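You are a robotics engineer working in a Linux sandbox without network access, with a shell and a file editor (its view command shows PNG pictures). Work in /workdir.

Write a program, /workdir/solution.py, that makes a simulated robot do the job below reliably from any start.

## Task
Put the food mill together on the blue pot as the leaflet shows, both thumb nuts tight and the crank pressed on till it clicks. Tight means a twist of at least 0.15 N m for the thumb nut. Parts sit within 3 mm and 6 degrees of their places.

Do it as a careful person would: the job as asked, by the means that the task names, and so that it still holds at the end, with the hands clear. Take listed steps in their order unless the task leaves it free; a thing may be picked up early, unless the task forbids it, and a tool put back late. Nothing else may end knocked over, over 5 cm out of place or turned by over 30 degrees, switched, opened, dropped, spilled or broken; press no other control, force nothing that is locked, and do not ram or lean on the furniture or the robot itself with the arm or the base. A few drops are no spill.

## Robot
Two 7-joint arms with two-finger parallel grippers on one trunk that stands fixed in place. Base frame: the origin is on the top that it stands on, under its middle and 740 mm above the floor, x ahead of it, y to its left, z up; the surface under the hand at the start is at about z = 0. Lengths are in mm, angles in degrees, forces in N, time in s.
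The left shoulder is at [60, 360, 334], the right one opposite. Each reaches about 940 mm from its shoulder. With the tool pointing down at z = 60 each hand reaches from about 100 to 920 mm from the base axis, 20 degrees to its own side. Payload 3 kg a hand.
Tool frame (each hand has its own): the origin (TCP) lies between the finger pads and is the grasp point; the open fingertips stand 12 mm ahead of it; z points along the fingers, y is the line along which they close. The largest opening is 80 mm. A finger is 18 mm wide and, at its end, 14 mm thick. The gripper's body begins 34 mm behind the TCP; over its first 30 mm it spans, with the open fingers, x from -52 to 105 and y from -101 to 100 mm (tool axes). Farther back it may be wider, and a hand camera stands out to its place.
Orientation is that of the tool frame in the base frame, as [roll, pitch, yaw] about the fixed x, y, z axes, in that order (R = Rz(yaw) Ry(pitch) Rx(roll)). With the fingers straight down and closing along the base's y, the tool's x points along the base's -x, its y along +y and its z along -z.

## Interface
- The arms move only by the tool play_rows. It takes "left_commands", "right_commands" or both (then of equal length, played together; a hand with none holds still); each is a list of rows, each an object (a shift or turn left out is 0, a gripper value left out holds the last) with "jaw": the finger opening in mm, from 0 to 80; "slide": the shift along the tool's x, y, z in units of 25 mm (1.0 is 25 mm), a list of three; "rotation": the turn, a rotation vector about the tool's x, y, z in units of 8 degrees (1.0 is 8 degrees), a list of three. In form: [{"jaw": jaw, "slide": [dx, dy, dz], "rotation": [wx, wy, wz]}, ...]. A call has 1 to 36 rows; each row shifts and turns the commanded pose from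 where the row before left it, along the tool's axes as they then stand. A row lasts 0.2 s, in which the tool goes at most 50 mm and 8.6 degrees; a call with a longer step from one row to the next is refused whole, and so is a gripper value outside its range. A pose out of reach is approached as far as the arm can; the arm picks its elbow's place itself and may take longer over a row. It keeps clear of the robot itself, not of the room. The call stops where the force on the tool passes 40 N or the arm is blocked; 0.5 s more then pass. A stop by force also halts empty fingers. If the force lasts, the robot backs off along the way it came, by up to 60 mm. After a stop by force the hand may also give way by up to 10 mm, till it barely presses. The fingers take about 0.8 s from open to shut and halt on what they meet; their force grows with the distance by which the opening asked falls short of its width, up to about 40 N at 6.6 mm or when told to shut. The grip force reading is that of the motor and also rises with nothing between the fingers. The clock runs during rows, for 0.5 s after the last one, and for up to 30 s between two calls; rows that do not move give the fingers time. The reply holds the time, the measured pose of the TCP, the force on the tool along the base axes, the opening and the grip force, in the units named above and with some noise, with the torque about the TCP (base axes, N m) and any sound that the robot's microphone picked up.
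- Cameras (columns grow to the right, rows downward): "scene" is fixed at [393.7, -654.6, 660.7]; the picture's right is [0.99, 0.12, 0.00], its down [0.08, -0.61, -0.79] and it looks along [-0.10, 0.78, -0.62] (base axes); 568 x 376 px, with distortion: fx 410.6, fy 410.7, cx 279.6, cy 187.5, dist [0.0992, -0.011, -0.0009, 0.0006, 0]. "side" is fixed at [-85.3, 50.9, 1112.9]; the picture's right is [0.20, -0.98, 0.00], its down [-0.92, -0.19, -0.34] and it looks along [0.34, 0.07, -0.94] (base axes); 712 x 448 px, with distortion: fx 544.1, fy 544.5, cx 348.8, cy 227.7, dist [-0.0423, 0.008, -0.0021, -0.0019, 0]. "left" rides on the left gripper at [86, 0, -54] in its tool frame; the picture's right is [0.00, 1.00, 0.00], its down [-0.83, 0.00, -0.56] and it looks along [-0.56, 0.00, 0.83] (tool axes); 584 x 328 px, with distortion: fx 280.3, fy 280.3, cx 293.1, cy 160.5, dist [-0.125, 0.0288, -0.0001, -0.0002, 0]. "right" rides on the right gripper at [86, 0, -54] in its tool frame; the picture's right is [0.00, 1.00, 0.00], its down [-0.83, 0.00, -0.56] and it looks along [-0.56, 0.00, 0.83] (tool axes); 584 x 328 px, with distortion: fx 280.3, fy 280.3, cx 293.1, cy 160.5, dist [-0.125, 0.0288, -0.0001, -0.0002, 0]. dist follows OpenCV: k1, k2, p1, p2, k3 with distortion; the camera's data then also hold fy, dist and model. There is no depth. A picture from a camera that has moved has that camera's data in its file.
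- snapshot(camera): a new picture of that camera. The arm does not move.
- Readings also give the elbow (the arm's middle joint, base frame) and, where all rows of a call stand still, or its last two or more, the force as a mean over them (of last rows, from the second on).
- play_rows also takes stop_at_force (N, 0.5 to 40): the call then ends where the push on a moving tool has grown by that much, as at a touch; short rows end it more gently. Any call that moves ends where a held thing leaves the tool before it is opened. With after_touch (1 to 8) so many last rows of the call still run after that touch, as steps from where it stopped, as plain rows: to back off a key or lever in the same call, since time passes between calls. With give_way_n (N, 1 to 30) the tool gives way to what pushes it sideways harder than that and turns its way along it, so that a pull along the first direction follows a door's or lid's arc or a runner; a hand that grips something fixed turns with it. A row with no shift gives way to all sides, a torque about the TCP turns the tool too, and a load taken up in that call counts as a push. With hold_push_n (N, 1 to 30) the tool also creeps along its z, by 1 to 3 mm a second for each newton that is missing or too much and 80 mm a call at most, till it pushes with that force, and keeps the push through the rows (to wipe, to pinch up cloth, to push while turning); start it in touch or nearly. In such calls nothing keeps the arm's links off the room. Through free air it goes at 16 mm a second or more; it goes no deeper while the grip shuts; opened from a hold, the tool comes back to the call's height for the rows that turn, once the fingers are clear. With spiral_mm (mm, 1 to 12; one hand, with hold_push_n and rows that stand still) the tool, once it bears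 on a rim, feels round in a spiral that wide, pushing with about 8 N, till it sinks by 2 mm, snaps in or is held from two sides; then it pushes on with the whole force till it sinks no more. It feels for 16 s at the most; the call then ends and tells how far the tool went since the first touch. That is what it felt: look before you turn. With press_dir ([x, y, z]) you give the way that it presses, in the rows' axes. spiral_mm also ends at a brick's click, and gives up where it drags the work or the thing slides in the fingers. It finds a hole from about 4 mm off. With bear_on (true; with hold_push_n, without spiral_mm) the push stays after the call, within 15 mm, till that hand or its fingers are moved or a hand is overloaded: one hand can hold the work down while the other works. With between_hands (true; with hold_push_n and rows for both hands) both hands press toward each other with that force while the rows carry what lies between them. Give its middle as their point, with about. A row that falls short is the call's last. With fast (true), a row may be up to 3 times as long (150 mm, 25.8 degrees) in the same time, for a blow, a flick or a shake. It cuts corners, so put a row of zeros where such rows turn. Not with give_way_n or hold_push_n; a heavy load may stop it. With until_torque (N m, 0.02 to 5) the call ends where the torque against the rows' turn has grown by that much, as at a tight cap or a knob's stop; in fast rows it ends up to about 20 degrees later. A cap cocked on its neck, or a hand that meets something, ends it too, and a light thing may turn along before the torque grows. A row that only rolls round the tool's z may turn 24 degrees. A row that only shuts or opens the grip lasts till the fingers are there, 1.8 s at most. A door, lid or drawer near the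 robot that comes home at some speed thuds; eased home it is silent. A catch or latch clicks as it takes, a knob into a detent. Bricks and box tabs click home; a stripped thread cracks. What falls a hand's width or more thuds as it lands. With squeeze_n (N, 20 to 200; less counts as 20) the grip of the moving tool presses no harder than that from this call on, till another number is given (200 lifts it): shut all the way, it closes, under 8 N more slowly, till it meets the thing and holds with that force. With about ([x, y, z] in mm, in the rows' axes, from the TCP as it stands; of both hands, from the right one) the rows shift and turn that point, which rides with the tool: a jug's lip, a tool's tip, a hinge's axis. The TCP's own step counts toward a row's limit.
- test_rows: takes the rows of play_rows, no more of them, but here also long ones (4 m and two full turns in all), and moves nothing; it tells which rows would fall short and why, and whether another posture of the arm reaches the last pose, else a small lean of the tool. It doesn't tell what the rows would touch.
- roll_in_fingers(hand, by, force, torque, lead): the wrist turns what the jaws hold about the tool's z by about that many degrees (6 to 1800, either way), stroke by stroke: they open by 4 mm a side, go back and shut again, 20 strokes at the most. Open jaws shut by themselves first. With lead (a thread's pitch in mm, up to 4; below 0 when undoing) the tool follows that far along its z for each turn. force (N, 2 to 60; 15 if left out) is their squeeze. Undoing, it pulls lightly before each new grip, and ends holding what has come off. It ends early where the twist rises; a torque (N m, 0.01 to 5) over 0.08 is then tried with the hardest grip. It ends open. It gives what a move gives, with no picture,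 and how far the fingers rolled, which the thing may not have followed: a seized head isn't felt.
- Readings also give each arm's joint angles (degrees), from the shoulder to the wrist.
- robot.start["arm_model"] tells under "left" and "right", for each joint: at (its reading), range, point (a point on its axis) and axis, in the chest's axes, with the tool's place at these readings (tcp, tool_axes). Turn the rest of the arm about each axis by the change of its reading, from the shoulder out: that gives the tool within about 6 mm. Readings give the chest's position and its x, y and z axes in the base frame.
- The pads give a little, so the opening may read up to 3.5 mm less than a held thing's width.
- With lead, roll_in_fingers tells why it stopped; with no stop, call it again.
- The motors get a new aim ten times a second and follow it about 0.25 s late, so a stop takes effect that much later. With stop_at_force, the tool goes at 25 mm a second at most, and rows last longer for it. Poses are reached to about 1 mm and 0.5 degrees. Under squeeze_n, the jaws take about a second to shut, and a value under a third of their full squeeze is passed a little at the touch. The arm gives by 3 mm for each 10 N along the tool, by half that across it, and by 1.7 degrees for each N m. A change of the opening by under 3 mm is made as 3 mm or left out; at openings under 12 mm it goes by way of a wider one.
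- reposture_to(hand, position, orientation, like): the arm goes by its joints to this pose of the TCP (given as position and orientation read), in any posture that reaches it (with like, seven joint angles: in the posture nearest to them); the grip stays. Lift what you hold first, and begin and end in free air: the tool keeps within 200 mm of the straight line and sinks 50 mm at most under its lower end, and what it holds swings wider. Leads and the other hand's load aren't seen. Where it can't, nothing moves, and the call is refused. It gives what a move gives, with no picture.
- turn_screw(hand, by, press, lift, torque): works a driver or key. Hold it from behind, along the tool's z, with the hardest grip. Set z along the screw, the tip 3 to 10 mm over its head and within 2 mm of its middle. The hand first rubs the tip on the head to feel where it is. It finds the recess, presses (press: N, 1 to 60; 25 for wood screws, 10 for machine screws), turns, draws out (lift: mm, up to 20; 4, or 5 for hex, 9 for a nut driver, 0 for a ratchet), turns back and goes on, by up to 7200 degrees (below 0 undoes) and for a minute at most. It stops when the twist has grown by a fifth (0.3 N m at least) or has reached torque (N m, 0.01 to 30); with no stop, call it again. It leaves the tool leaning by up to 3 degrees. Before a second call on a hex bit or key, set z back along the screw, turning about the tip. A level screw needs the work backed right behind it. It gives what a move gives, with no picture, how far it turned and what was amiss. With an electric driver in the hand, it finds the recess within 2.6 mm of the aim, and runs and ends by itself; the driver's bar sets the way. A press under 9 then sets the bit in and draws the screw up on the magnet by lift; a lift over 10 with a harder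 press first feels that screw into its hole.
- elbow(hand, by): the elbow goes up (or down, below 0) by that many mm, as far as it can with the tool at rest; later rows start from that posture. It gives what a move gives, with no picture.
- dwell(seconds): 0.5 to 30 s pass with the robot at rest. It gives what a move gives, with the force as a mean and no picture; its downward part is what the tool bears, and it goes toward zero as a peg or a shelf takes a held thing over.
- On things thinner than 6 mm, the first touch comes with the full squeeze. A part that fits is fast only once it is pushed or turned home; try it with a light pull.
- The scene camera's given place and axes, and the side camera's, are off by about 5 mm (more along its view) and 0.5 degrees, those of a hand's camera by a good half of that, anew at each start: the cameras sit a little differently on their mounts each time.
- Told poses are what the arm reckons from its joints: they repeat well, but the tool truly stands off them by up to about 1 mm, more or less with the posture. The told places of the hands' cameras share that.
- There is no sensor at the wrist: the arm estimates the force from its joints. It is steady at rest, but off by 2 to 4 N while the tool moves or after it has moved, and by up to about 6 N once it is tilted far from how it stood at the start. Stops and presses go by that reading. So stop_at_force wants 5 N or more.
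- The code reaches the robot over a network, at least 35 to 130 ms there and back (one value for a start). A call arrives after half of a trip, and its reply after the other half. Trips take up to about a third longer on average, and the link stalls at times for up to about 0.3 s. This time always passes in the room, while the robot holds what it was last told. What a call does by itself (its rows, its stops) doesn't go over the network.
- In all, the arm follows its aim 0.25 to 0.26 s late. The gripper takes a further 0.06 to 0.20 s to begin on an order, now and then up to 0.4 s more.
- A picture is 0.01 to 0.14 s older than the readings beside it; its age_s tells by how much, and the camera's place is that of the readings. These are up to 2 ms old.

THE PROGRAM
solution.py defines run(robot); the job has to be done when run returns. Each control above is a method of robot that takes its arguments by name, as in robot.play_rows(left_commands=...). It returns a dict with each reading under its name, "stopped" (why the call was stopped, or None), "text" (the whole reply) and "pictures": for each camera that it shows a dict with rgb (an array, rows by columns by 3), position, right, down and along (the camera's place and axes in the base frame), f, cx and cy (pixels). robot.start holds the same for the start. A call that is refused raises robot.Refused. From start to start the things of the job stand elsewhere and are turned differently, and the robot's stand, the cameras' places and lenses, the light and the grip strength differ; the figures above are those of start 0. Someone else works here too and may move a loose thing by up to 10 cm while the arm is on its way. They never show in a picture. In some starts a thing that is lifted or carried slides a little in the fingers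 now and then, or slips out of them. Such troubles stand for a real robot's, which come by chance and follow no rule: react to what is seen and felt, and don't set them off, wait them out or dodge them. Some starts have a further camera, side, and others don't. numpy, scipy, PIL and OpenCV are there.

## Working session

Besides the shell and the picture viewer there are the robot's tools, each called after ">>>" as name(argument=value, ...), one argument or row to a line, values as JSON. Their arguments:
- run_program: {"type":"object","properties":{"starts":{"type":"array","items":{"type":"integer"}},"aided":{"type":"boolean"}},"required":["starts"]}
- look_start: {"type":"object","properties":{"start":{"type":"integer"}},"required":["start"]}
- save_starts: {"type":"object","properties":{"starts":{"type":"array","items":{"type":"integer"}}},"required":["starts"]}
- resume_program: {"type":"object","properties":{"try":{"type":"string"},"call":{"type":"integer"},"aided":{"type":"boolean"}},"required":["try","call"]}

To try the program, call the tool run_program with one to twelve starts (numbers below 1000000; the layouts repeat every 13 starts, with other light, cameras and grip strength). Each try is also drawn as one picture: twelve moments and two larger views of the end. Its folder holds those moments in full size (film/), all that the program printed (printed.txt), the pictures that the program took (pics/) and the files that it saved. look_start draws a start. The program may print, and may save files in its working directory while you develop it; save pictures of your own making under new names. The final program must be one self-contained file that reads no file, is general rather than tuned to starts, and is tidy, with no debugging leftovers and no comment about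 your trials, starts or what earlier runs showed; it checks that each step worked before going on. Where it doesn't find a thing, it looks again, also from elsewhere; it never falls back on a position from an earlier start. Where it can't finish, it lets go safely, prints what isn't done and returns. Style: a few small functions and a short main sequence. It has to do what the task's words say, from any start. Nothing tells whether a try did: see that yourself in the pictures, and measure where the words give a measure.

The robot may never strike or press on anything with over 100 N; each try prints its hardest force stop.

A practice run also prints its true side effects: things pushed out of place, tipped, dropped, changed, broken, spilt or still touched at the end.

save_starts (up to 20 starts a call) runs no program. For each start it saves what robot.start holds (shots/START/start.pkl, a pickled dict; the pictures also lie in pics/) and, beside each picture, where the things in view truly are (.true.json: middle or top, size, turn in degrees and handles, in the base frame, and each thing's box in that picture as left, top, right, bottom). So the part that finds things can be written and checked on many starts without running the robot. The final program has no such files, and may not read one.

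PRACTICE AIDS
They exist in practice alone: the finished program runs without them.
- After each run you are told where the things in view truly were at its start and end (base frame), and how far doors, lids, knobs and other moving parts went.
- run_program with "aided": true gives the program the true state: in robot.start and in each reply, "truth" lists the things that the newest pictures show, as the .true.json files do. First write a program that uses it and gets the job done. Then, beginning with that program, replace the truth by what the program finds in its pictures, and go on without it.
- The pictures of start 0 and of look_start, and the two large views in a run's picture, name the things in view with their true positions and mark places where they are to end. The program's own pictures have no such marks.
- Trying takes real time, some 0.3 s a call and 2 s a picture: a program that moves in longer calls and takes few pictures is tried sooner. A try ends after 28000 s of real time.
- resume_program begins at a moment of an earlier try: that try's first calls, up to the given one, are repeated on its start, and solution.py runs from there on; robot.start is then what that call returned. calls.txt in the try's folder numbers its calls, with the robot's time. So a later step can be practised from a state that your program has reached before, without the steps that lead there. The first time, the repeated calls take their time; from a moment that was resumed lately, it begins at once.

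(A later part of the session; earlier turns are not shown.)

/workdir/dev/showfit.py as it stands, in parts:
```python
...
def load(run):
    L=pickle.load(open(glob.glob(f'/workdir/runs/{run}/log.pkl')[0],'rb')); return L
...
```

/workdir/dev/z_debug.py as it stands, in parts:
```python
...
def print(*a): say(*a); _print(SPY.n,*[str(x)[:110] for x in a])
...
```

```bash
cd /workdir && grep -n "STEP\|Setback" runs/042_start39/log.txt | head -40 && sed -n 1,150p runs/042_start39/log.txt | cut -c1-200
```

```text
1:[0 0s] STEP 1 make_room []
14:[55 76s] STEP 2 mount bowl [('bowl', 364.0, 452.0, 48.0, 78.0), (' pot', 183.0, 148.0, 45.0, -98.0)]
38:[78 150s] STEP 3 mount sieve disc [('bowl', 185.0, 147.0, 108.0, 82.0), (' pot', 183.0, 148.0, 45.0, -98.0)]
74:[130 280s] STEP 4 mount paddle [('bowl', 185.0, 147.0, 108.0, 82.0), (' pot', 183.0, 148.0, 45.0, -98.0)]
101:[158 341s] STEP 5 mount spacer [('bowl', 185.0, 147.0, 108.0, 82.0), (' pot', 183.0, 148.0, 45.0, -98.0)]
128:[188 402s] Setback: the spacer doesn't sit on its seat
188:[324 682s] Setback: the spacer doesn't sit on its seat
248:[460 967s] Setback: the spacer doesn't sit on its seat
308:[596 1257s] Setback: the spacer doesn't sit on its seat
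368:[732 1556s] Setback: the spacer doesn't sit on its seat
428:[868 1851s] Setback: the spacer doesn't sit on its seat
488:[1004 2146s] Setback: the spacer doesn't sit on its seat
548:[1140 2441s] Setback: the spacer doesn't sit on its seat
575:[1276 2732s] STEP 6 mount cross bar [('bowl', 184.0, 149.0, 108.0, 82.0), (' pot', 183.0, 148.0, 45.0, -98.0)]
610:[1309 2791s] STEP 7 mount thumb nut [('bowl', 185.0, 149.0, 108.0, 82.0), (' pot', 183.0, 148.0, 45.0, -98.0)]
670:[1364 2889s] STEP 8 tighten thumb nut [('bowl', 184.0, 151.0, 108.0, 82.0), (' pot', 183.0, 148.0, 45.0, -98.0)]
687:[1571 3309s] STEP 9 mount thumb nut [('bowl', 181.0, 150.0, 108.0, 78.0), (' pot', 183.0, 149.0, 45.0, -98.0)]
712:[1598 3385s] STEP 10 tighten thumb nut [('bowl', 181.0, 149.0, 108.0, 78.0), (' pot', 183.0, 149.0, 45.0, -98.0)]
741:[1820 3815s] STEP 11 centre_bowl 0 [('bowl', 185.0, 148.0, 108.0, 75.0), (' pot', 184.0, 149.0, 45.0, -98.0)]
752:[1834 3844s] Setback: the fingers met something beside the bowl
772:[1907 3980s] STEP 12 mount crank [('bowl', 184.0, 149.0, 108.0, 81.0), (' pot', 184.0, 149.0, 45.0, -98.0)]
810:[1958 4081s] Setback: the crank doesn't sit on its seat
[0 0s] STEP 1 make_room []
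[34 49s]     fit#0 OPEN_JAWS* 0.70 d [-2.7  2.3 -1.6] [-0.1  0.1  0. ] at [-2.7  2.3 -1.6] tilt 0.1
[55 76s]     fit#1 OPEN_JAWS* 0.72 d [-1.2 -0.5  2.5] [-0.   0.1  0.1] at [-1.2 -0.5  2.5] tilt 0.1
[55 76s]   search LEAFLET [672.5 126.3   0. ] yaw -90 tilt 0
[55 76s]   search POT [184.2 147.1   0. ] yaw 83 tilt 0
[55 76s]   search BOWL [365.3 452.6   0. ] yaw 78 tilt 0
[55 76s]   search DISC [  71.9 -134.6    0. ] yaw -0 tilt 0
[55 76s]   search BAR [507.6  52.2  14. ] yaw 100 tilt 0
[55 76s]   search CRANK [129.8 -20.7   9.6] yaw 36 tilt 91
[55 76s]   search PADDLE [ 324.6 -168.9    0. ] yaw 110 tilt 0
[55 76s]   search NUT [ 431.3 -219.3    0. ] yaw 0 tilt 0
[55 76s]   search NUT [357.1  21.3   0. ] yaw 0 tilt 0
[55 76s]   search SPACER [350.3  92.4   0. ] yaw 0 tilt 0
[55 76s] STEP 2 mount bowl [('bowl', 364.0, 452.0, 48.0, 78.0), (' pot', 183.0, 148.0, 45.0, -98.0)]
[55 76s] plan bowl seat 2.3 left (r362 z65 s-142 l0) -> (r324 z125 s-77 l0)
[59 114s]     fit#2 BOWL 0.64 d [-1.3 -0.2 -0. ] [-0.1 -0.   0.3] at [364.1 452.4  -0. ] tilt 0.1
[63 118s]     fit#3 BOWL 0.58 d [-0.2  0.1 -0. ] [-0.2  0.1  0.2] at [363.9 452.5  -0. ] tilt 0.2
[63 118s]     fit#4 BOWL 0.60 d [ 0. -0. -0.] [-0.2  0.1 -0.2] at [363.9 452.4  -0. ] tilt 0.2
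[64 122s]   feel False left [ 0.1 -0.1 -0.1] F [-1.3, -1.9, -3.0]
[65 123s]   shut 2.2
[68 132s]     fit#5 BOWL* 0.39 d [3.2 1.9 0.9] [ 0.4 -0.6 -1.4] at [187.4 148.9 196.1] tilt 0.6
[68 132s]     fit#6 BOWL* 0.43 d [ 2.9 -0.2 -0.1] [-1.3 -0.3 -1.5] at [187.1 146.8 195.1] tilt 1.3
[68 132s]     fit#7 BOWL* 0.47 d [ 3.4 -1.7 -2. ] [-1.8 -2.  -0.6] at [187.6 145.3 193.2] tilt 2.6
[68 132s]     fit#8 POT 0.78 d [-1.1 -0.2 -0.2] [-0.1  0.3 -0.5] at [183.1 147.   -0.2] tilt 0.3
[69 138s]   feel False left [ 0.  -0.  -0.2] F [-2.8, -0.2, -3.7]
[70 138s]     fit#9 BOWL* 0.35 d [ 4.3  3.  -0.1] [ 0.8 -1.4 -1.7] at [184.9 148.5 100.7] tilt 1.1
[70 138s]     fit#10 BOWL* 0.39 d [-0.5 -1.7  4.2] [-2.   2.6 -0.5] at [180.1 143.7 105.1] tilt 3.9
[70 138s]     fit#11 BOWL* 0.48 d [ 2.2 -0.4 -2.9] [-1.4 -1.2 -0.8] at [182.9 145.1  98. ] tilt 2.0
[70 138s]     fit#12 POT 0.71 d [ 0.5 -0.1  0.9] [-0.5  0.3 -0.2] at [183.6 146.9   0.9] tilt 0.6
[74 146s]   feel False left [-1.3  0.5 -0.2] F [0.0, -4.2, -1.3]
[75 146s]     fit#13 BOWL* 0.50 d [ 0.6 -0.7  0.2] [-0.2 -0.1  0.2] at [185.7 146.2  59.9] tilt 0.2
[75 146s]     fit#14 BOWL* 0.50 d [ 0.6 -0.7  0.2] [-0.2 -0.1  0.2] at [185.7 146.1  59.9] tilt 0.2
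[75 146s]     fit#15 BOWL* 0.51 d [ 0.7 -0.8  0.2] [-0.2 -0.2  0.3] at [185.7 146.1  59.9] tilt 0.2
[75 146s]     fit#16 POT 0.70 d [ 0.  -0.8 -0.9] [-0.8 -0.2  0.6] at [183.6 146.1  -0.9] tilt 0.8
[78 150s]     fit#17 POT 0.65 d [-0.1  0.6  0.3] [-0.   0.  -0.1] at [183.5 146.7   0.3] tilt 0.0
[78 150s]     fit#18 BOWL 0.58 d [ 1.8 -0.6 -0.5] [-0.3 -0.  -0.6] at [185.3 146.   59.8] tilt 0.3
[78 150s]     fit#19 BOWL 0.60 d [ 1.6 -0.5 -0.7] [-0.2 -0.  -0.6] at [185.2 146.1  59.6] tilt 0.2
[78 150s] STEP 3 mount sieve disc [('bowl', 185.0, 147.0, 108.0, 82.0), (' pot', 183.0, 148.0, 45.0, -98.0)]
[83 163s] plan sieve disc seat None
[83 163s] plan sieve disc shift 16.4 left (r495 z23 s49 l15) -> (r694 z23 s54 l15)
[89 180s]     fit#20 DISC 0.84 d [ 0.8 -1.2  0.1] [-0.4 -0.2  0.2] at [  72.7 -135.8    0.1] tilt 0.4
[93 184s]     fit#21 DISC 0.85 d [ 0.1 -0.1  0.3] [-0.2 -0.3 -0.4] at [  72.8 -135.9    0.3] tilt 0.4
[93 184s]     fit#22 DISC 0.85 d [-0.   0.   0.3] [-0.3 -0.4 -0.7] at [  72.7 -135.9    0.3] tilt 0.5
[94 187s]   feel False left [-1.3 -0.4 -0.6] F [-2.5, -2.6, 0.8]
[95 189s]   shut 17.3
[100 200s]     fit#23 DISC* 0.74 d [ 0.3 -0.1  0.1] [-0.3  0.1 -0.1] at [ 520.4 -160.7   50.5] tilt 0.5
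[100 200s]     fit#24 DISC* 0.74 d [ 0.3 -0.1  0.1] [-0.3  0.1 -0.6] at [ 520.4 -160.7   50.5] tilt 0.5
[100 200s]     fit#25 DISC* 0.74 d [ 0.3 -0.1  0.1] [-0.3  0.1  1.5] at [ 520.4 -160.7   50.5] tilt 0.5
[101 208s]   stop: play_rows stopped in row 26 (left hand): the force on the tool changed by as much as was asked; the 
[101 208s]   feel True left [ 0.1  0.5 -1.5] F [-0.5, 0.1, 2.3]
[107 221s] plan sieve disc seat 4.0 right (r501 z23 s142 l0) -> (r521 z86 s156 l0)
[112 250s]     fit#26 DISC 0.86 d [-2.   0.1 -0.5] [-0.1 -0.2 -0.1] at [ 517.9 -160.4   -0.5] tilt 0.3
[114 252s]     fit#27 DISC 0.81 d [-0.1  0.  -0.1] [-0.2 -0.1 -0.3] at [ 517.8 -160.4   -0.1] tilt 0.2
[114 252s]     fit#28 DISC 0.84 d [ 0.1 -0.  -0.1] [-0.2 -0.1 -0.4] at [ 517.9 -160.4   -0.1] tilt 0.2
[115 255s]   feel False left [-0.2 -0.  -0.5] F [-0.7, 2.6, -1.4]
[116 257s]   shut 16.9
[120 264s]     fit#29 DISC* 0.79 d [0.2 0.3 0.1] [-0.2  0.1 -0. ] at [186.2 146.8 195.6] tilt 0.2
[120 264s]     fit#30 DISC* 0.80 d [0.3 0.3 0.2] [-0.2  0.1 -0.4] at [186.2 146.8 195.6] tilt 0.2
[120 264s]     fit#31 DISC* 0.80 d [0.3 0.2 0.2] [-0.2  0.1 -0.3] at [186.2 146.8 195.6] tilt 0.2
[120 264s]     fit#32 BOWL 0.77 d [-0.8  0.5 -0.1] [-0.1  0.2 -0.2] at [184.5 146.5  59.9] tilt 0.2
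[121 271s]   feel False left [0.9 0.7 1.2] F [1.5, 1.3, -0.8]
[122 271s]     fit#33 DISC* 0.78 d [0.4 0.5 0.4] [-0.1 -0.  -0.2] at [183.7 146.   87.9] tilt 0.2
[122 271s]     fit#34 DISC* 0.80 d [0.4 0.5 0.4] [-0.1 -0.1 -1.3] at [183.7 146.   87.9] tilt 0.2
[122 271s]     fit#35 DISC* 0.80 d [0.4 0.5 0.4] [-0.1 -0.1 -1.2] at [183.7 146.   87.9] tilt 0.2
[122 271s]     fit#36 BOWL 0.65 d [ 0.  -0.4 -0.4] [-0.5  0.5  2.4] at [184.5 146.2  59.6] tilt 0.7
[126 276s]   feel False left [0.2 0.3 0.7] F [2.6, 1.1, -0.2]
[127 276s]     fit#37 DISC* 0.78 d [0.4 0.5 0.4] [ 0.1 -0.2 -0.1] at [184.4 146.   79.4] tilt 0.6
[127 276s]     fit#38 DISC* 0.79 d [0.4 0.5 0.4] [ 0.1 -0.2 -1.5] at [184.4 146.   79.4] tilt 0.6
[127 276s]     fit#39 DISC* 0.79 d [0.4 0.5 0.4] [ 0.1 -0.2 -1.7] at [184.4 146.   79.4] tilt 0.6
[127 276s]     fit#40 BOWL 0.70 d [-0.3  0.3 -0.4] [-0.3  0.4 -0. ] at [184.2 146.5  59.6] tilt 0.5
[130 280s]     fit#41 BOWL 0.71 d [0.5 0.  0.2] [-0.3  0.  -2.4] at [184.8 146.5  60.2] tilt 0.3
[130 280s]     fit#42 DISC 0.78 d [-0.3 -0.6 -0. ] [-0.2  0.3 -0.3] at [184.5 145.9  63.2] tilt 0.3
[130 280s]     fit#43 DISC 0.80 d [0.7 1.  4.8] [-0.6  0.3  0.5] at [185.5 147.5  68.1] tilt 0.7
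[130 280s] STEP 4 mount paddle [('bowl', 185.0, 147.0, 108.0, 82.0), (' pot', 183.0, 148.0, 45.0, -98.0)]
[135 293s] plan paddle seat 6.0 right (r326 z82 s-16 l30) -> (r522 z149 s-84 l30)
[140 311s]     fit#44 PADDLE 0.53 d [-0.7 -0.1  0.1] [-0.   0.3  0. ] at [ 323.9 -169.     0.1] tilt 0.3
[144 314s]     fit#45 PADDLE 0.66 d [ 0.  -0.2 -0.3] [ 0.1 -0.1 -0.7] at [ 324.  -169.2   -0.3] tilt 0.1
[144 314s]     fit#46 PADDLE 0.62 d [ 0.1 -0.1 -0.3] [ 0.  -0.1 -0.2] at [ 324.  -169.3   -0.3] tilt 0.1
[145 318s]   feel False left [0.3 0.  0.3] F [1.6, 1.8, -2.3]
[146 319s]   shut 7.9
[150 326s]     fit#47 PADDLE* 0.63 d [ 0.3  0.1 -0.7] [-0.1 -0.1  0.1] at [184.7 146.3 193.5] tilt 0.2
[150 326s]     fit#48 PADDLE* 0.63 d [ 0.4  0.  -1.1] [-0.1  0.1  0. ] at [184.8 146.3 193. ] tilt 0.2
[150 326s]     fit#49 PADDLE* 0.64 d [ 0.4  0.  -1.2] [-0.1  0.1  0. ] at [184.8 146.3 193. ] tilt 0.2
[150 326s]     fit#50 BOWL 0.77 d [-0.1  0.4 -0.1] [-0.1  0.   0. ] at [184.6 146.9  59.9] tilt 0.1
[150 326s]     fit#51 DISC 0.68 d [ 0.  -1.1  0. ] [-0.  -0.   0.5] at [184.4 145.3  63. ] tilt 0.1
[151 333s]   feel False left [ 0.1  0.9 -0.5] F [1.1, 0.4, -2.0]
[152 333s]     fit#52 PADDLE* 0.67 d [ 0.3 -0.  -0.5] [-0.  -0.2 -0.2] at [184.4 144.   84.6] tilt 0.2
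[152 333s]     fit#53 PADDLE* 0.67 d [ 0.3 -0.  -0.7] [-0.  -0.1 -0.2] at [184.4 144.   84.4] tilt 0.1
[152 333s]     fit#54 PADDLE* 0.68 d [ 0.3 -0.  -0.8] [ 0.  -0.1 -0.2] at [184.4 144.   84.3] tilt 0.1
[152 333s]     fit#55 BOWL 0.74 d [0.1 0.2 0.2] [ 0.1 -0.1 -0.1] at [184.8 147.   60.2] tilt 0.1
[152 333s]     fit#56 DISC 0.71 d [-0.7  1.1  0.1] [-0.1  0.  -0.2] at [183.8 146.5  63.1] tilt 0.1
[154 337s]   feel False left [ 0.2 -0.3 -0.9] F [0.0, 0.6, 2.2]
[155 337s]     fit#57 PADDLE* 0.64 d [ 0.3 -0.  -0.5] [-0.2 -0.2 -0.3] at [183.5 146.9  66.6] tilt 0.1
[155 337s]     fit#58 PADDLE* 0.65 d [ 0.3 -0.1 -0.7] [-0.2 -0.1 -0.3] at [183.6 146.9  66.3] tilt 0.2
[155 337s]     fit#59 PADDLE* 0.65 d [ 0.3 -0.  -0.8] [-0.2 -0.1 -0.3] at [183.6 146.9  66.3] tilt 0.2
[155 337s]     fit#60 BOWL 0.72 d [0.  0.2 0.1] [ 0.2 -0.1  0. ] at [184.8 147.2  60.1] tilt 0.2
[155 337s]     fit#61 DISC 0.71 d [-0.1  0.2  0.2] [-0.2 -0.   0.2] at [183.7 146.8  63.2] tilt 0.2
[158 341s]     fit#62 BOWL 0.76 d [ 0.  -0.2  0.1] [0.2 0.3 0.1] at [184.8 147.   60.1] tilt 0.4
[158 341s]     fit#63 PADDLE 0.69 d [-0.1  0.  -0. ] [-0.2  0.1 -0.2] at [183.8 146.7  67. ] tilt 0.2
[158 341s]     fit#64 PADDLE 0.69 d [ 0.  -0.  -0.7] [-0.2  0.2 -0.2] at [183.9 146.6  66.4] tilt 0.3
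[158 341s] STEP 5 mount spacer [('bowl', 185.0, 147.0, 108.0, 82.0), (' pot', 183.0, 148.0, 45.0, -98.0)]
[163 354s] plan spacer seat 7.0 right (r537 z14 s113 l0) -> (r522 z133 s116 l0)
[168 373s]     fit#65 SPACER 0.75 d [ 0.  -0.1  0.6] [-0.   0.1 -0.4] at [350.4  92.2   0.6] tilt 0.1
[172 377s]     fit#66 SPACER 0.73 d [ 0.4 -0.1  0.8] [ 0.   0.1 -1.2] at [350.8  92.2   0.8] tilt 0.1
[172 377s]     fit#67 SPACER 0.78 d [-0.3  0.   0.6] [-0.1  0.2  2.3] at [350.5  92.2   0.6] tilt 0.2
[173 380s]   feel False left [-1.8 -0.1 -2.4] F [4.4, 0.7, 5.7]
[174 382s]   shut 17.1
[178 387s]     fit#68 SPACER* 0.61 d [ 0.1  0.1 -0.4] [ 0.1 -0.6 -0.1] at [184.1 147.  193.8] tilt 0.9
[178 387s]     fit#69 SPACER* 0.62 d [-0.1  0.  -0.5] [ 0.  -0.6 -0.9] at [183.8 146.9 193.6] tilt 1.0
[178 387s]     fit#70 SPACER* 0.62 d [-0.1 -0.  -0.5] [-0.4 -0.7 -0.6] at [183.8 146.9 193.6] tilt 1.1
[178 387s]     fit#71 BOWL 0.76 d [-0.6  1.2 -0.1] [-0.2  0.3  0.7] at [184.2 148.2  59.9] tilt 0.3
[178 387s]     fit#72 PADDLE 0.34 d [ 3.7  0.7 -0. ] [-0.   0.1 -3.7] at [186.9 148.6  67. ] tilt 0.1
[179 389s]   feel False left [ 0.1 -0.4 -0.5] F [1.8, 2.0, 0.2]
[180 389s]     fit#73 SPACER* 0.63 d [ 0.1  0.1 -0.3] [ 0.2 -0.5 -0.1] at [183.1 149.1 179.4] tilt 0.3
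[180 389s]     fit#74 SPACER* 0.63 d [-0.1  0.1 -0.5] [ 0.1 -0.6 -0.9] at [182.9 149.1 179.3] tilt 0.2
[180 389s]     fit#75 SPACER* 0.64 d [-0.1  0.  -0.5] [-0.3 -0.5 -0.6] at [182.8 149.  179.3] tilt 0.3
[180 389s]     fit#76 BOWL 0.72 d [-0.4  0.   0. ] [-0.1  0.3  0. ] at [183.8 148.3  60. ] tilt 0.3
[180 389s]     fit#77 PADDLE 0.31 d [ 2.7  0.8 -0.1] [-0.2  0.1 -1.7] at [185.5 148.8  66.9] tilt 0.2
[184 398s]   feel False left [0.1 0.5 0.2] F [2.6, 3.5, 0.8]
[185 398s]     fit#78 SPACER* 0.68 d [ 0.5  0.1 -0.2] [ 0.1 -1.  -0.1] at [183.  148.1 129.5] tilt 0.2
[185 398s]     fit#79 SPACER* 0.68 d [ 0.5  0.1 -0.2] [ 0.  -1.2 -0.9] at [183.  148.1 129.5] tilt 0.5
[185 398s]     fit#80 SPACER* 0.68 d [ 0.5  0.  -0.2] [-0.4 -1.3 -0.7] at [183.1 148.  129.5] tilt 0.7
[185 398s]     fit#81 BOWL 0.75 d [ 0.6  0.1 -0.1] [-0.1  0.1 -0.1] at [184.4 148.4  59.9] tilt 0.2
[185 398s]     fit#82 PADDLE 0.26 d [ 0.3  0.1 -0. ] [-0.3 -0.1  1.9] at [183.6 148.2  67. ] tilt 0.3
[188 402s]     fit#83 BOWL 0.74 d [-0.3  0.1 -0.2] [-0.1  0.2  0.1] at [184.1 148.5  59.8] tilt 0.2
[188 402s]     fit#84 SPACER 0.35 d [-0.7  3.5 -0. ] [-0.1 -0.   1.2] at [182.2 152.2 117.8] tilt 0.1
[188 402s]     fit#85 SPACER 0.38 d [ 1.6  4.3 -3.4] [-0.8  1.4  0.1] at [184.5 153.  114.4] tilt 1.6
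[188 402s] Setback: the spacer doesn't sit on its seat
[235 472s]   search LEAFLET [672.5 126.6   0. ] yaw -89 tilt 0
[235 472s]   search FULL [184.  147.5   0. ] yaw 82 tilt 0
[235 472s]   search BAR [508.9  52.1  14. ] yaw 100 tilt 0
[235 472s]   search CRANK [129.9 -20.3   9.6] yaw 36 tilt 91
[235 472s]   search NUT [356.4  22.1   0. ] yaw -0 tilt 0
[235 472s]   search NUT [ 431.2 -219.1    0. ] yaw 0 tilt 0
[235 472s]   search SPACER None
[277 559s]   search LEAFLET [672.5 126.3   0. ] yaw -90 tilt 0
[277 559s]   search FULL [184.2 147.1   0. ] yaw 82 tilt 0
[277 559s]   search BAR [507.6  52.9  14. ] yaw 100 tilt 0
[277 559s]   search CRANK [129.5 -20.5   9.6] yaw 36 tilt 91
[277 559s]   search NUT [356.5  21.7   0. ] yaw -0 tilt 0
[277 559s]   search NUT [ 431.7 -219.8    0. ] yaw 0 tilt 0
[277 559s]   search SPACER None
[319 642s]   search LEAFLET [672.6 125.5   0. ] yaw -89 tilt 0
[319 642s]   search FULL [184.4 146.6   0. ] yaw 82 tilt 0
[319 642s]   search BAR [508.  52.  14.] yaw 100 tilt 0
[319 642s]   search CRANK [129.5 -20.5   9.6] yaw 36 tilt 91
[319 642s]   search NUT [356.3  22.1   0. ] yaw -0 tilt 0
[319 642s]   search NUT [ 431.5 -219.4    0. ] yaw -0 tilt 0
[319 642s]   search SPACER None
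[319 642s]     fit#86 BOWL 0.71 d [ 0.4 -1.1 -0.6] [-0.1  0.2 -0.1] at [185.3 147.3  59.4] tilt 0.2
```

View /workdir/runs/042_start39/film.png

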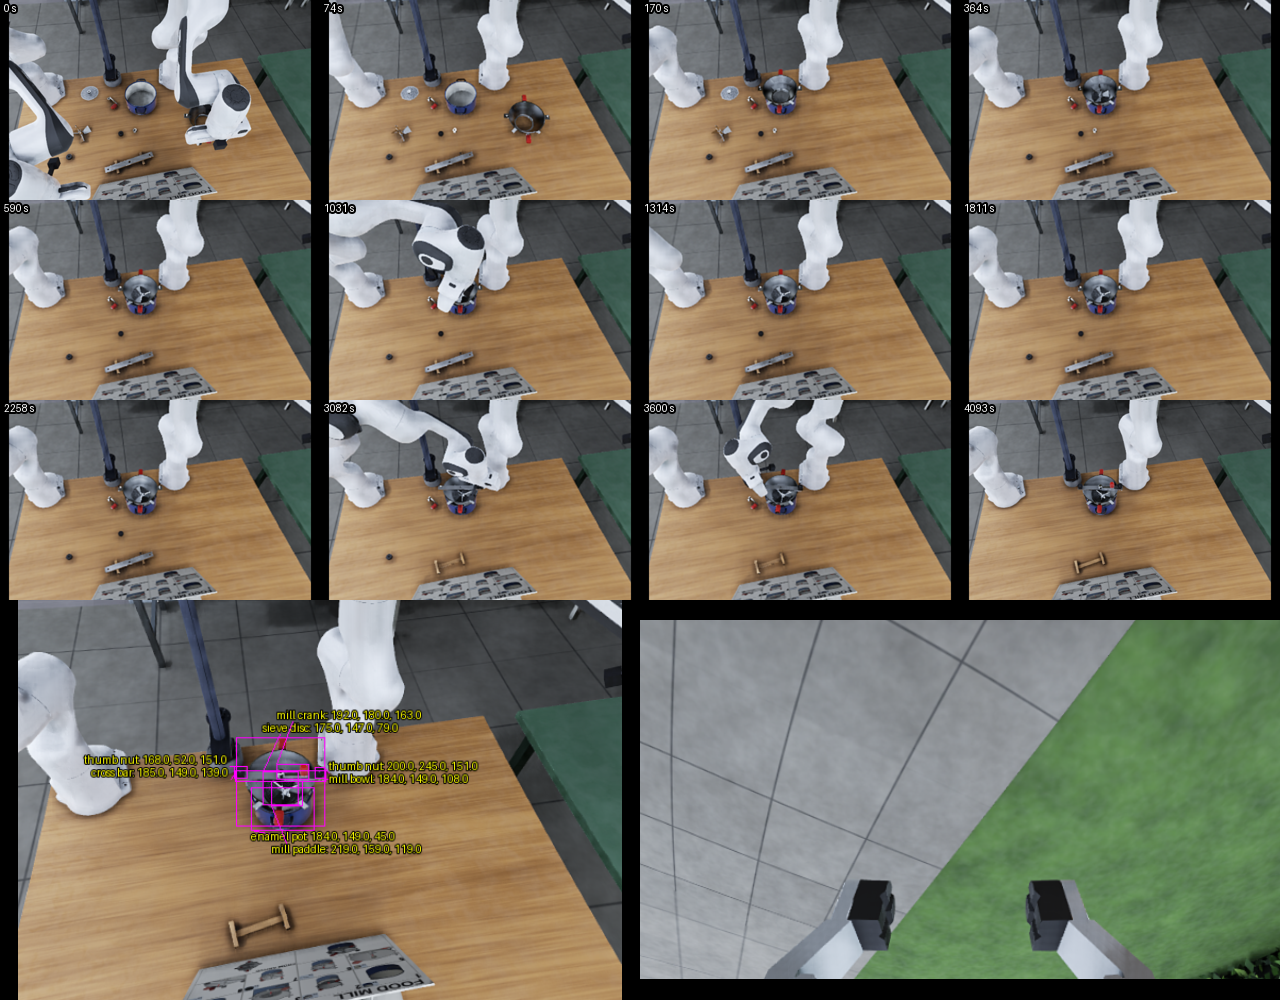

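```bash
cd /workdir && export OMP_NUM_THREADS=1 OPENBLAS_NUM_THREADS=1 && cat dev/showfit.py && python - <<'E'
import pickle,numpy as np
d=pickle.load(open('runs/042_start39/log.pkl','rb'))
for k,p in enumerate(d['pics']):
    if 125<=p['call']<=200:
        print(k,p['call'],[(x['name'][-6:],x['centre'],x.get('yaw')) for x in p['truth'] if x['name'] in('mill paddle','sieve disc','spacer sleeve','mill bowl')])
E
sed -n 150,190p runs/042_start39/calls.txt | cut -c1-220
```

```text
exec(open('/workdir/dev/lib.py').read())
def load(run):
    L=pickle.load(open(glob.glob(f'/workdir/runs/{run}/log.pkl')[0],'rb')); return L
def view_of(L,k):
    e=L['pics'][k]; pic=dict(e['pic'])
    if pic['rgb'].ndim<3: pic['rgb']=cv2.imdecode(pic['rgb'],1)
    return View(pic,e['pose'],[(globals()[a],b) for a,b in e['front']])
def bodies_of(f): return [(globals()[a],b) for a,b in f["others"] if a!="FULL"]
if __name__=='__main__':
    L=load(sys.argv[1]); ims=[]; ns=list(map(int,sys.argv[2:])); cols=1 if len(ns)==1 else 2 if len(ns)<5 else 3
    for n in ns:
        f=L['fits'][n]; v=view_of(L,f['views'][-1])
        im=draw(v,[(globals()[f['shape']],f['pose'])],bodies_of(f),size=(1400//cols,900//cols),pad=40); cv2.putText(im,f"{n} {f['shape']} {f['score']:.2f}",(5,18),0,.6,(0,255,255),2); ims.append(im)
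    sheet(ims,cols)
31 127 [('l bowl', [185.0, 147.0, 108.0], 82.0), ('e disc', [184.0, 146.0, 89.0], -157.0), ('paddle', [326.0, -172.0, 52.0], -10.0), ('sleeve', [350.0, 93.0, 8.0], -25.0)]
32 130 [('l bowl', [185.0, 147.0, 108.0], 82.0), ('e disc', [184.0, 146.0, 73.0], -157.0), ('paddle', [326.0, -172.0, 52.0], -10.0), ('sleeve', [350.0, 93.0, 8.0], -25.0)]
33 140 [('l bowl', [185.0, 147.0, 108.0], 82.0), ('e disc', [184.0, 146.0, 73.0], -157.0), ('paddle', [326.0, -172.0, 52.0], -10.0), ('sleeve', [350.0, 93.0, 8.0], -25.0)]
34 144 [('l bowl', [185.0, 147.0, 108.0], 82.0), ('e disc', [184.0, 146.0, 73.0], -157.0), ('paddle', [326.0, -172.0, 52.0], -10.0), ('sleeve', [350.0, 93.0, 8.0], -25.0)]
35 150 [('l bowl', [185.0, 147.0, 108.0], 82.0), ('e disc', [184.0, 146.0, 73.0], -157.0), ('paddle', [185.0, 143.0, 247.0], -38.0), ('sleeve', [350.0, 93.0, 8.0], -25.0)]
36 152 [('l bowl', [185.0, 147.0, 108.0], 82.0), ('e disc', [184.0, 146.0, 73.0], -157.0), ('paddle', [185.0, 141.0, 138.0], -37.0), ('sleeve', [350.0, 93.0, 8.0], -25.0)]
37 155 [('l bowl', [185.0, 147.0, 108.0], 82.0), ('e disc', [184.0, 146.0, 73.0], -157.0), ('paddle', [184.0, 144.0, 120.0], -38.0), ('sleeve', [350.0, 93.0, 8.0], -25.0)]
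38 158 [('l bowl', [185.0, 147.0, 108.0], 82.0), ('e disc', [184.0, 146.0, 73.0], -157.0), ('paddle', [184.0, 144.0, 120.0], -38.0), ('sleeve', [350.0, 93.0, 8.0], -25.0)]
39 168 [('l bowl', [185.0, 147.0, 108.0], 82.0), ('e disc', [184.0, 146.0, 73.0], -157.0), ('paddle', [184.0, 144.0, 120.0], -38.0), ('sleeve', [350.0, 93.0, 8.0], -25.0)]
40 172 [('l bowl', [185.0, 147.0, 108.0], 82.0), ('e disc', [184.0, 146.0, 73.0], -157.0), ('paddle', [184.0, 144.0, 120.0], -38.0), ('sleeve', [350.0, 93.0, 8.0], -25.0)]
41 178 [('l bowl', [184.0, 149.0, 108.0], 82.0), ('e disc', [178.0, 145.0, 78.0], 28.0), ('paddle', [213.0, 161.0, 125.0], -166.0), ('sleeve', [184.0, 147.0, 202.0], -4.0)]
42 180 [('l bowl', [184.0, 149.0, 108.0], 82.0), ('e disc', [178.0, 145.0, 78.0], 28.0), ('paddle', [213.0, 161.0, 125.0], -166.0), ('sleeve', [183.0, 149.0, 188.0], -3.0)]
43 185 [('l bowl', [184.0, 149.0, 108.0], 82.0), ('e disc', [178.0, 145.0, 78.0], 28.0), ('paddle', [213.0, 161.0, 125.0], -166.0), ('sleeve', [182.0, 148.0, 138.0], -3.0)]
44 188 [('l bowl', [184.0, 149.0, 108.0], 82.0), ('e disc', [178.0, 145.0, 78.0], 28.0), ('paddle', [213.0, 161.0, 125.0], -166.0), ('sleeve', [179.0, 189.0, 77.0], -149.0)]
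150 326.3 s snapshot
151 332.6 s play_rows
152 332.6 s snapshot
153 334.7 s play_rows
154 336.9 s play_rows
155 337.0 s snapshot
156 339.5 s play_rows
157 341.1 s play_rows
158 341.2 s snapshot
159 343.4 s play_rows
160 345.6 s play_rows
161 348.4 s reposture_to
162 351.6 s reposture_to
163 354.3 s reposture_to
164 363.9 s play_rows
165 368.1 s reposture_to
166 370.5 s reposture_to
167 373.2 s play_rows
168 373.2 s snapshot
169 375.3 s play_rows
170 376.1 s play_rows
171 376.9 s play_rows
172 376.9 s snapshot
173 380.2 s play_rows
174 381.6 s play_rows
175 383.1 s play_rows
176 385.0 s play_rows
177 386.8 s play_rows
178 386.9 s snapshot
179 389.3 s play_rows
180 389.4 s snapshot
181 391.2 s play_rows
182 391.9 s play_rows
183 392.9 s play_rows
184 398.1 s play_rows
185 398.1 s snapshot
186 400.3 s play_rows
187 401.9 s play_rows
188 401.9 s snapshot
189 403.9 s play_rows
190 406.1 s play_rows
```

```bash
cd /workdir && cat src/e_arm.py src/g_plan.py
```

```text
# ---------------------------------------------------------------- arms

def balls(x0, x1, y0, y1, z0, z1, radius):
    """Balls (x, y, z, radius) that fill a box, with dents of under 2 mm between them."""
    spans = np.array([(x0, x1), (y0, y1), (z0, z1)]) + (radius, -radius)
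    counts = np.ceil(np.diff(spans)[:, 0] / np.sqrt(15 * radius)).astype(int) + 1
    axes = [np.linspace(*span, count) for span, count in zip(spans, counts)]
    return np.stack(np.meshgrid(*axes, radius), -1).reshape(-1, 4)


FINGER_BALLS = np.vstack([balls(-9, 9, 0, 15, -6, 12, 5), balls(-10, 10, 8, 28, -34, -6, 8)])
HAND_BALLS = np.vstack([
    balls(-20, 20, -103, 103, -48, -34, 7), balls(-22, 22, -104, 104, -98, -38, 22),
    balls(-28, 28, -103, 103, -120, -64, 28), balls(-53, -25, -17, 17, -82, -44, 10),
    balls(76, 110, -14, 14, -82, -48, 10), balls(20, 84, -10, 10, -96, -68, 10),
    balls(-20, 20, -94, 94, -152, -112, 20), balls(-52, 52, -52, 52, -260, -100, 52)])


def keep_out(side):
    """Points round an arm's foot and round the other, stowed arm, which it isn't let near."""
    foot = lathe((0, 0), (100, 0), (100, 110), (72, 150), (72, 400), (0, 400))
    bulge = lathe((0, -152), (50, -132), (72, -80), (72, 80), (50, 132), (0, 152))
    other = foot, apply(frame(z=334, yaw=-26 * side, pitch=90), bulge), rod(72, 400, 720)
    solids = [foot + (60, 360 * side, 0), *(solid + (60, -360 * side, 0) for solid in other)]
    return cKDTree(np.vstack([scatter(solid, 10) for solid in solids]))


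class Arm:
    """One arm: its readings, its kinematics and its camera."""

    def __init__(self, robot, name):
        self.robot, self.name, self.side = robot, name, 1 if name == "left" else -1
        self.load, self.held, self.clicked, self.tried = None, None, False, []
        self.read(robot.start)
        model, chest = robot.start["arm_model"][name], robot.start["chest position"]
        self.zero, self.limits = np.array(model["at"]), np.array(model["range"])
        self.pivots, self.axes = np.add(model["point"], chest), unit(np.array(model["axis"]))
        self.tool = frame(*np.add(model["tcp"], chest))
        self.tool[:3, :3] = np.transpose(model["tool_axes"])
        self.foot = self.pivots[0] * (1, 1, 0)
        self.home, self.keep_out = self.station(60, 560, 0), keep_out(self.side)
        self.mount = frame(86, 0, -54, pitch=-34.2) @ frame(yaw=90)

    def read(self, reply):
        roll, pitch, yaw = reply[self.name + "_orientation"]
        self.pose = frame(*reply[self.name + "_position"], yaw, pitch, roll)
        self.joints = np.array(reply[self.name + "_joint angles"])
        self.opening = reply[self.name + "_opening"]
        self.torque = reply[self.name + "_ft_torque"][2]
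        self.clicked |= "snap" in str(reply.get("heard"))

    # -- moving

    def rows(self, poses):
        steps = untwist(inverse(np.array([self.pose, *poses[:-1]])) @ poses)
        return [{"slide": (s[:3] / 25).tolist(), "rotation": (s[3:] / 8).tolist()} for s in steps]

    def play(self, rows, **options):
        """Play the rows; returns why they were stopped, if they were."""
        reply = self.robot.play_rows(**{self.name + "_commands": rows}, **options)
        self.read(reply)
        if self.load and (self.opening < 0.8 or "left the tool" in str(reply["stopped"])):
            dropped, self.load = self.load, None
            dropped.put(None)
            raise Setback(f"the {dropped.name} slipped out of the fingers")
        return reply["stopped"]

    def follow(self, poses, exactly=True):
        for first in range(0, len(poses), 24):
            lead = line(self.pose, poses[first], 45, 8.5)
            stopped = self.play(self.rows([*lead, *poses[first + 1:first + 24]]))
            if stopped:
                raise Setback(f"the {self.name} arm was stopped: {stopped}")
        if exactly:
            self.confirm(poses[-1])

    def confirm(self, goal, allowed=7):
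        if np.greater(gap(self.pose, goal), (allowed, 3)).any():
            raise Setback(f"the {self.name} arm fell short")

    def move(self, goal, step=20):
        self.follow(line(self.pose, goal, step))

    def settle(self, goal):
        """Move, then take out what friction leaves of the error."""
        for _ in range(3):
            self.move(goal, 10)
            if np.hypot(*(goal - self.pose)[:2, 3]) < 0.3:
                break

    def feel(self, goal, step=2, force=6):
        """Move slowly toward the goal; returns whether a touch ended the move."""
        poses = line(self.pose, goal, step)
        for first in range(0, len(poses), 36):
            if self.play(self.rows(poses[first:first + 36]), stop_at_force=force):
                return True
        self.confirm(goal, 3.5)
        return False

    def jaws(self, opening):
        if opening > 0:
            self.load = None
        self.play([{"jaw": min(opening, 80)}] * 2)

    def reposture(self, goal, joints):
        angles = Rotation.from_matrix(goal[:3, :3]).as_euler("xyz", True)
        self.read(self.robot.reposture_to(hand=self.name, position=goal[:3, 3].tolist(),
                                          orientation=angles.tolist(), like=joints.tolist()))
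        self.confirm(goal)

    def swing(self, goal):
        """Go by the joints from one overhead pose to that near the goal, with the elbow up."""
        count = int(abs(self.polar(goal) - self.polar(self.pose))[0] / 70) + 1
        for tool, joints in zip(*self.overhead(self.sweep(self.pose, goal, count))):
            self.reposture(tool, joints)

    def stow(self):
        """Go from overhead to the side, with the shoulder's bulge turned from the work."""
        self.swing(self.home)
        self.reposture(self.home, np.array([-130, 0, 70, 110, 0, 70, 0]))

    @property
    def stowed(self):
        return gap(self.pose, self.home)[0] < 10

    # -- seeing

    def snap(self):
        return self.robot.snapshot(camera=self.name)["pictures"][self.name]

    def look(self):
        fingers = self.pose @ frame(yaw=[0, 180]) @ frame(y=self.opening / 2)
        return View(self.snap(), self.pose @ self.mount, [(FINGER, pose) for pose in fingers])

    def calibrate(self, pictures):
        """Find the camera's true mount from the open fingers, which stay put in its pictures."""
        blend = dict(pictures[0], rgb=np.mean([picture["rgb"] for picture in pictures], 0))
        seen, score = fit(OPEN_JAWS, np.eye(4), [View(blend, self.mount)], [],
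                          (2, 2, 3.5, 0.2, 0.2, 0.2), self.mount)
        if score > 0.45:
            self.mount = inverse(seen) @ self.mount

    # -- kinematics

    def station(self, outward, distance, lean, spin=0):
        """A tool pose high over the table, at a bearing to the arm's own side."""
        values = np.broadcast_arrays(outward * self.side, distance, 380, spin * self.side, lean, 0)
        return self.unpolar(np.stack(values, -1))

    def polar(self, tool):
        """Bearing, distance and height from the arm's foot; the tool's spin, lean and roll."""
        offset = tool[..., :3, 3] - self.foot
        angles = Rotation.from_matrix((tool @ DOWN)[..., :3, :3]).as_euler("ZYX", True)
        spin = wrap(angles[..., 0] - bearing(offset) + 45 * self.side) - 45 * self.side
        return np.stack([bearing(offset), np.hypot(*offset.T[:2]), offset[..., 2], spin,
                         *angles.T[1:]], -1)

    def unpolar(self, values):
        toward, distance, height, spin, lean, roll = np.moveaxis(values, -1, 0)
        return (frame(*self.foot, toward) @ frame(distance, 0, height, spin, lean, roll)) @ DOWN

    def sweep(self, start, end, count=None):
        """Poses that swing round the arm's foot from start (left out) to end."""
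        a, b = self.polar(start), self.polar(end)
        if count is None:
            span = abs(b - a)
            way = np.linalg.norm([np.radians(span[0]) * max(a[1], b[1]), *span[1:3]])
            count = int(max(way / 35, np.linalg.norm([span[0] + span[3], *span[4:]]) / 7)) + 1
        return self.unpolar(np.linspace(a, b, count + 1)[1:])

    def overhead(self, tools):
        """Poses above everything on the table, near the tool poses, and their joint angles."""
        outward, spin = (self.polar(tools) * self.side).T[[0, 3]]
        outward, spin = np.clip(outward, -65, 70), np.clip(spin, -195, 105)
        joints = np.stack(np.broadcast_arrays(-outward, -19, 0, 132, 0, 67, spin), -1)
        return self.station(outward, 450, 0, spin), joints

    def climb(self):
        """Legs that lead overhead when nothing is known about the way."""
        back = raised(self.pose, 40) if self.load else backed(self.pose, 40)
        high = raised(back, np.clip(380 - back[2, 3], 0, 200))
        return line(self.pose, back, 10), line(back, high, 30), self.sweep(high, self.overhead(high)[0])

    def chain(self, joints):
        """The tool's pose, and the joints' points and axes, for rows of joint angles."""
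        link, pivots, axes = np.eye(4), [], []
        for pivot, axis, angle in zip(self.pivots, self.axes, (joints - self.zero).T):
            turn = twist(angle[:, None] * np.r_[0, 0, 0, axis])
            turn[:, :3, 3] = pivot - turn[:, :3, :3] @ pivot
            link = link @ turn
            pivots.append(link[:, :3] @ np.r_[pivot, 1])
            axes.append(link[:, :3, :3] @ axis)
        return link @ self.tool, np.stack(pivots, 1), np.stack(axes, 1)

    def solve(self, joints, goals):
        """The joint angles that the arm comes to on small steps to the goals, one for each row."""
        for _ in range(2):
            tools, pivots, axes = self.chain(joints)
            error = np.c_[(goals - tools)[:, :3, 3] / 300,
                          np.radians(untwist(goals @ inverse(tools))[:, 3:])]
            effect = np.dstack([np.cross(axes, tools[:, None, :3, 3] - pivots) / 300, axes])
            damped = effect.swapaxes(1, 2) @ effect + 1e-3 * np.eye(6)
            step = (effect @ np.linalg.solve(damped, error[..., None]))[..., 0]
            joints = joints + np.degrees(step).clip(-25, 25)
        return joints

    def hand_balls(self, opening):
        finger = FINGER_BALLS + (0, opening / 2, 0, 0)
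        return np.vstack([HAND_BALLS, finger, finger * (1, -1, 1, 1)])

    def posture(self, joints, goals, margin=1):
        """For each row of joint angles: its strain (infinite if the goal is missed), and
        the centres of balls that stand for the forearm and wrist."""
        tools, pivots, axes = self.chain(joints)
        spare = np.minimum(joints - self.limits[:, 0], self.limits[:, 1] - joints)
        spare[:, 3] = np.minimum(spare[:, 3], joints[:, 3] - 35)
        good = (gap(tools, goals)[0] < 3) & (spare.min(1) > 3 * margin - 1)
        forearm = np.linspace(pivots[:, 3], pivots[:, 4], 6, axis=1)
        post, other = (np.linalg.norm(forearm[..., :2] - upright, axis=2).min(1)
                       for upright in ((0, 0), self.foot[:2] * (1, -1)))
        wrist = pivots[:, 4:5] + axes[:, 5:6] * np.array([[-75], [75]])
        splay = np.cross(unit((pivots[:, 4] - self.foot) * (1, 1, 0)), pivots[:, 3] - self.foot)[:, 2]
        strain = ((ramp(spare, 30, 0) ** 2).sum(1) + ramp(abs(splay), 120, 220) ** 2
                  + (ramp(post, 190, 110) + ramp(other, 280, 200)) / 2
                  + ramp(abs(joints[:, 4]), 50, 100) * ramp(joints[:, 5], 30, 10))
        return np.where(good, strain, np.inf), np.hstack([forearm, wrist])


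# ---------------------------------------------------------------- planning

Plan = namedtuple("Plan", "cost arm grip goal")
HOVER, STEEPEST = 195, 64


def crowding(obstacles, centres, radii, margin, ample=40):
    """How near groups of balls come to the obstacles; infinite within the margin of any."""
    room = obstacles.query(centres, distance_upper_bound=np.max(radii) + ample)[0] - radii
    hit = (room < margin) | (centres[..., 2] - radii < min(margin, 2))
    return np.where(hit.any(-1), np.inf, np.sqrt((ramp(room, ample, 0) ** 3).sum(-1)))


def effort(arm, tools, joints, body, obstacles, margin):
    """How awkward each tool pose is, with `body` as the balls that ride with the tool."""
    strain, links = arm.posture(joints, tools, margin)
    cost, fine = 8 * strain + 6 * abs(tools[:, 2, 0]) - 2 * tools[:, 2, 0], np.isfinite(strain)
    hand = apply(tools[fine], body[:, :3])
    for points, ample, weight in (obstacles, 40, 1), (arm.keep_out, 24, 20):
        cost[fine] += weight * (crowding(points, links[fine], 56, 5, ample)
                                + crowding(points, hand, body[:, 3], margin, ample))
    return cost


def ease(arm, stages, opening, obstacles):
    """The cost of coming from overhead through stages of tool poses, a column for each choice."""
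    starts, joints = arm.overhead(stages[0])
    for tools in arm.sweep(starts, stages[0], 8):
        joints = arm.solve(joints, tools)
    costs, body = np.zeros(len(joints)), arm.hand_balls(opening)
    for tools in stages:
        joints, fine = arm.solve(arm.solve(joints, tools), tools), np.isfinite(costs)
        if fine.any():
            costs[fine] += effort(arm, tools[fine], joints[fine], body, obstacles, 2)
    for tried in arm.tried:
        distances, angles = gap(tried, stages[0])
        costs += 10 * len(stages) * ramp(distances / 80 + angles / 70, 1, 0)
    return costs / len(stages)


def exits(tool):
    """Poses clear of the work, straight up or back from a tool pose, and their costs."""
    return ([(raised(tool, way), way / 30) for way in (0, 50, 110, 180, 270)
             if way == 0 or tool[2, 3] + way < 500]
            + [(backed(tool, way), way / 30 + 8) for way in (80, 160) if tool[2, 3] < 250])


def route(arm, end, obstacles, most_strain=10):
    """Three legs (up, across, down) that bring the tool and its load to a pose."""
    body, options = arm.hand_balls(arm.opening), []
    if arm.load:
        points = apply(arm.load.local, thinned(arm.load.shape.points, 10))
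        body = np.vstack([body, np.c_[points, np.full(len(points), 4)]])
    for (a, up), (b, down) in itertools.product(exits(arm.pose), exits(end)):
        across = arm.sweep(a, b)
        cost = up + down + crowding(obstacles, apply(across, body[:, :3]), body[:, 3], 8).sum()
        legs = [line(arm.pose, a, 30)] * (up > 0) + [across] + [line(b, end, 30)] * (down > 0)
        options += [(cost, legs)] * int(np.isfinite(cost))
    for _, legs in sorted(options, key=lambda option: option[0]):
        tools, joints = np.concatenate(legs), [arm.joints[None]]
        for tool in tools:
            joints.append(arm.solve(joints[-1], tool[None]))
        joints = np.vstack(joints[1:])
        cost = effort(arm, tools, joints, body, obstacles, 1).sum()
        if np.isfinite(cost) and arm.posture(joints, tools)[0].max() < most_strain:
            return legs
    return None


def grip_poses(part, pose):
    """All ways to hold a part that lies so, as tool poses in its frame, and their costs."""
    tools, costs = [], []
    for frames in part.grips:
        poses = pose @ frames @ frame(pitch=np.arange(-180, 180, 7.5)[:, None]) @ DOWN
        poses = poses[(abs(poses[..., 2, 1] - frames[:, 2, 1]) < 0.2) & (poses[..., 2, 2] < -0.45)]
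        lowest = poses[:, 2, 3] - abs(poses[:, 2, :3]) @ (9, part.width / 2 + 26, 12)
        short = np.maximum(2.5 - lowest, 0) / -poses[:, 2, 2]
        tools.append(inverse(pose) @ backed(poses, short)[short < 10])
        costs.append(short[short < 10] / 3 + len(costs))
    return np.concatenate(tools), np.concatenate(costs)


def grips_for(scene, arm, part):
    """The grips by which an arm can take a part, and their costs."""
    if isinstance(part.carrier, Arm):
        return inverse(part.local)[None], np.array([0 if part.carrier is arm else np.inf])
    grips, costs = grip_poses(part, part.pose)
    stages = backed(part.pose @ grips, [[90], [50], [20], [0]])
    return grips, costs + ease(arm, stages, part.width + 24, scene.obstacles())


def plan(scene, part, goals, goal_costs, heights, steepest):
    """The best arm, grip and goal to take a part and lower it through heights over the goal."""
    best = Plan(np.inf, None, None, None)
    for arm in scene.arms:
        (grips, costs), obstacles = grips_for(scene, arm, part), scene.obstacles(part)
        tools, costs = goals @ grips[:, None], costs[:, None] + goal_costs
        costs[tilt(tools @ DOWN) > steepest] = np.inf
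        order = np.argsort(costs, axis=None)[:min(np.isfinite(costs).sum(), 4500)]
        for first in range(0, len(order), 300):
            grip, goal = np.unravel_index(order[first:first + 300], costs.shape)
            if costs[grip[0], goal[0]] + 1 >= best.cost:
                break
            stages = raised(tools[grip, goal], np.array(heights)[:, None])
            spin = (arm.polar(stages[0]) - arm.polar(part.pose @ grips[grip]))[:, 3]
            sums = costs[grip, goal] + abs(spin) / 150 + ease(arm, stages, part.width + 16, obstacles)
            if sums.min() < best.cost:
                best = Plan(sums.min(), arm, grips[grip[sums.argmin()]], goal[sums.argmin()])
    return best


def free_spots(scene, part):
    """Clear places on the table that suit both arms, and their costs."""
    radius = np.linalg.norm(part.shape.points, axis=1).max()
    inner = ndimage.distance_transform_edt(scene.table) * CELL > radius + 40
    spots = CORNER + CELL * 15 * np.argwhere(inner[::15, ::15])
    room = cKDTree(scene.points(part)[:, :2]).query(spots)[0] - radius
    costs = 6 * ramp(room, 130, 30) + 6 * ramp(np.linalg.norm(spots, axis=1), 350, 150)
    costs += np.linalg.norm(spots - part.pose[:2, 3], axis=1) / 200
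    for arm in scene.arms:
        costs += 10 * ramp(abs(np.linalg.norm(spots - arm.foot[:2], axis=1) - 540), 80, 280) ** 2
    best = [i for i in np.argsort(costs) if room[i] > 30][:20]
    return frame(*spots[best].T), costs[best]


def righting_costs(scene, part, poses):
    """For each pose of a lying part, the cost of taking it up so that it can be stood upright."""
    grips = grip_poses(part, poses[0])[0]
    grips = grips[(tilt(grips @ DOWN) < STEEPEST) & (grips[:, 2, 0] > 0)]
    if not len(grips):
        return np.full(len(poses), np.inf)
    stages = backed((poses[:, None] @ grips).reshape(-1, 4, 4), [[90], [0]])
    costs = [ease(arm, stages, part.width + 24, scene.obstacles(part)) for arm in scene.arms]
    return np.reshape(costs, (2, len(poses), -1)).min((0, 2))


def plan_shift(scene, part):
    """A plan to set a part down on a free spot, upright if that can be done, and that pose."""
    spots, spot_costs = free_spots(scene, part)
    turns, lifts = frame(yaw=np.arange(0, 360, 45)), np.array([[0], [3], [8], [14]])
    for rest in part.shape.rests:
        poses = (spots[:, None] @ turns @ rest).reshape(-1, 4, 4)
        costs = np.repeat(spot_costs, len(turns)) + lifts / 2
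        if tilt(rest) > 1:
            costs += np.minimum(righting_costs(scene, part, poses), 40)
        goals = raised(poses, lifts).reshape(-1, 4, 4)
        found = plan(scene, part, goals, costs.ravel(), (50, 0), STEEPEST)
        if found.arm:
            return found, goals[found.goal]
    raise Setback(f"no arm can move the {part.name}")


def plan_seating(scene, part):
    seat, places = part.seat, part.places()
    heights = np.linspace(HOVER - places[0, 2, 3], seat.drop, 4)
    return plan(scene, part, places, np.zeros(len(places)), heights, 47)


def plan_stroke(scene, point, opening, longest):
    """The best arm and run of tool poses that point down at a place and turn clockwise."""
    runs = []
    for arm, lean in itertools.product(scene.arms, (0, 15, -15, 30, -30)):
        spins = bearing(point - arm.foot) - 45 * arm.side + np.arange(172, -180, -8)
        tools = raised(frame(*point, spins, lean) @ DOWN, abs(lean) / 10)
        gains = 20 - ease(arm, raised(tools, [[50], [0]]), opening, scene.obstacles())
        runs += [(gains[first:last].sum(), arm, tools[first:last])
                 for first, last in itertools.combinations(range(len(tools) + 1), 2)
                 if last - first <= longest]
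    gain, arm, tools = max(runs, key=lambda run: run[0])
    if gain < 0:
        raise Setback("no arm can work there")
    return arm, tools
```

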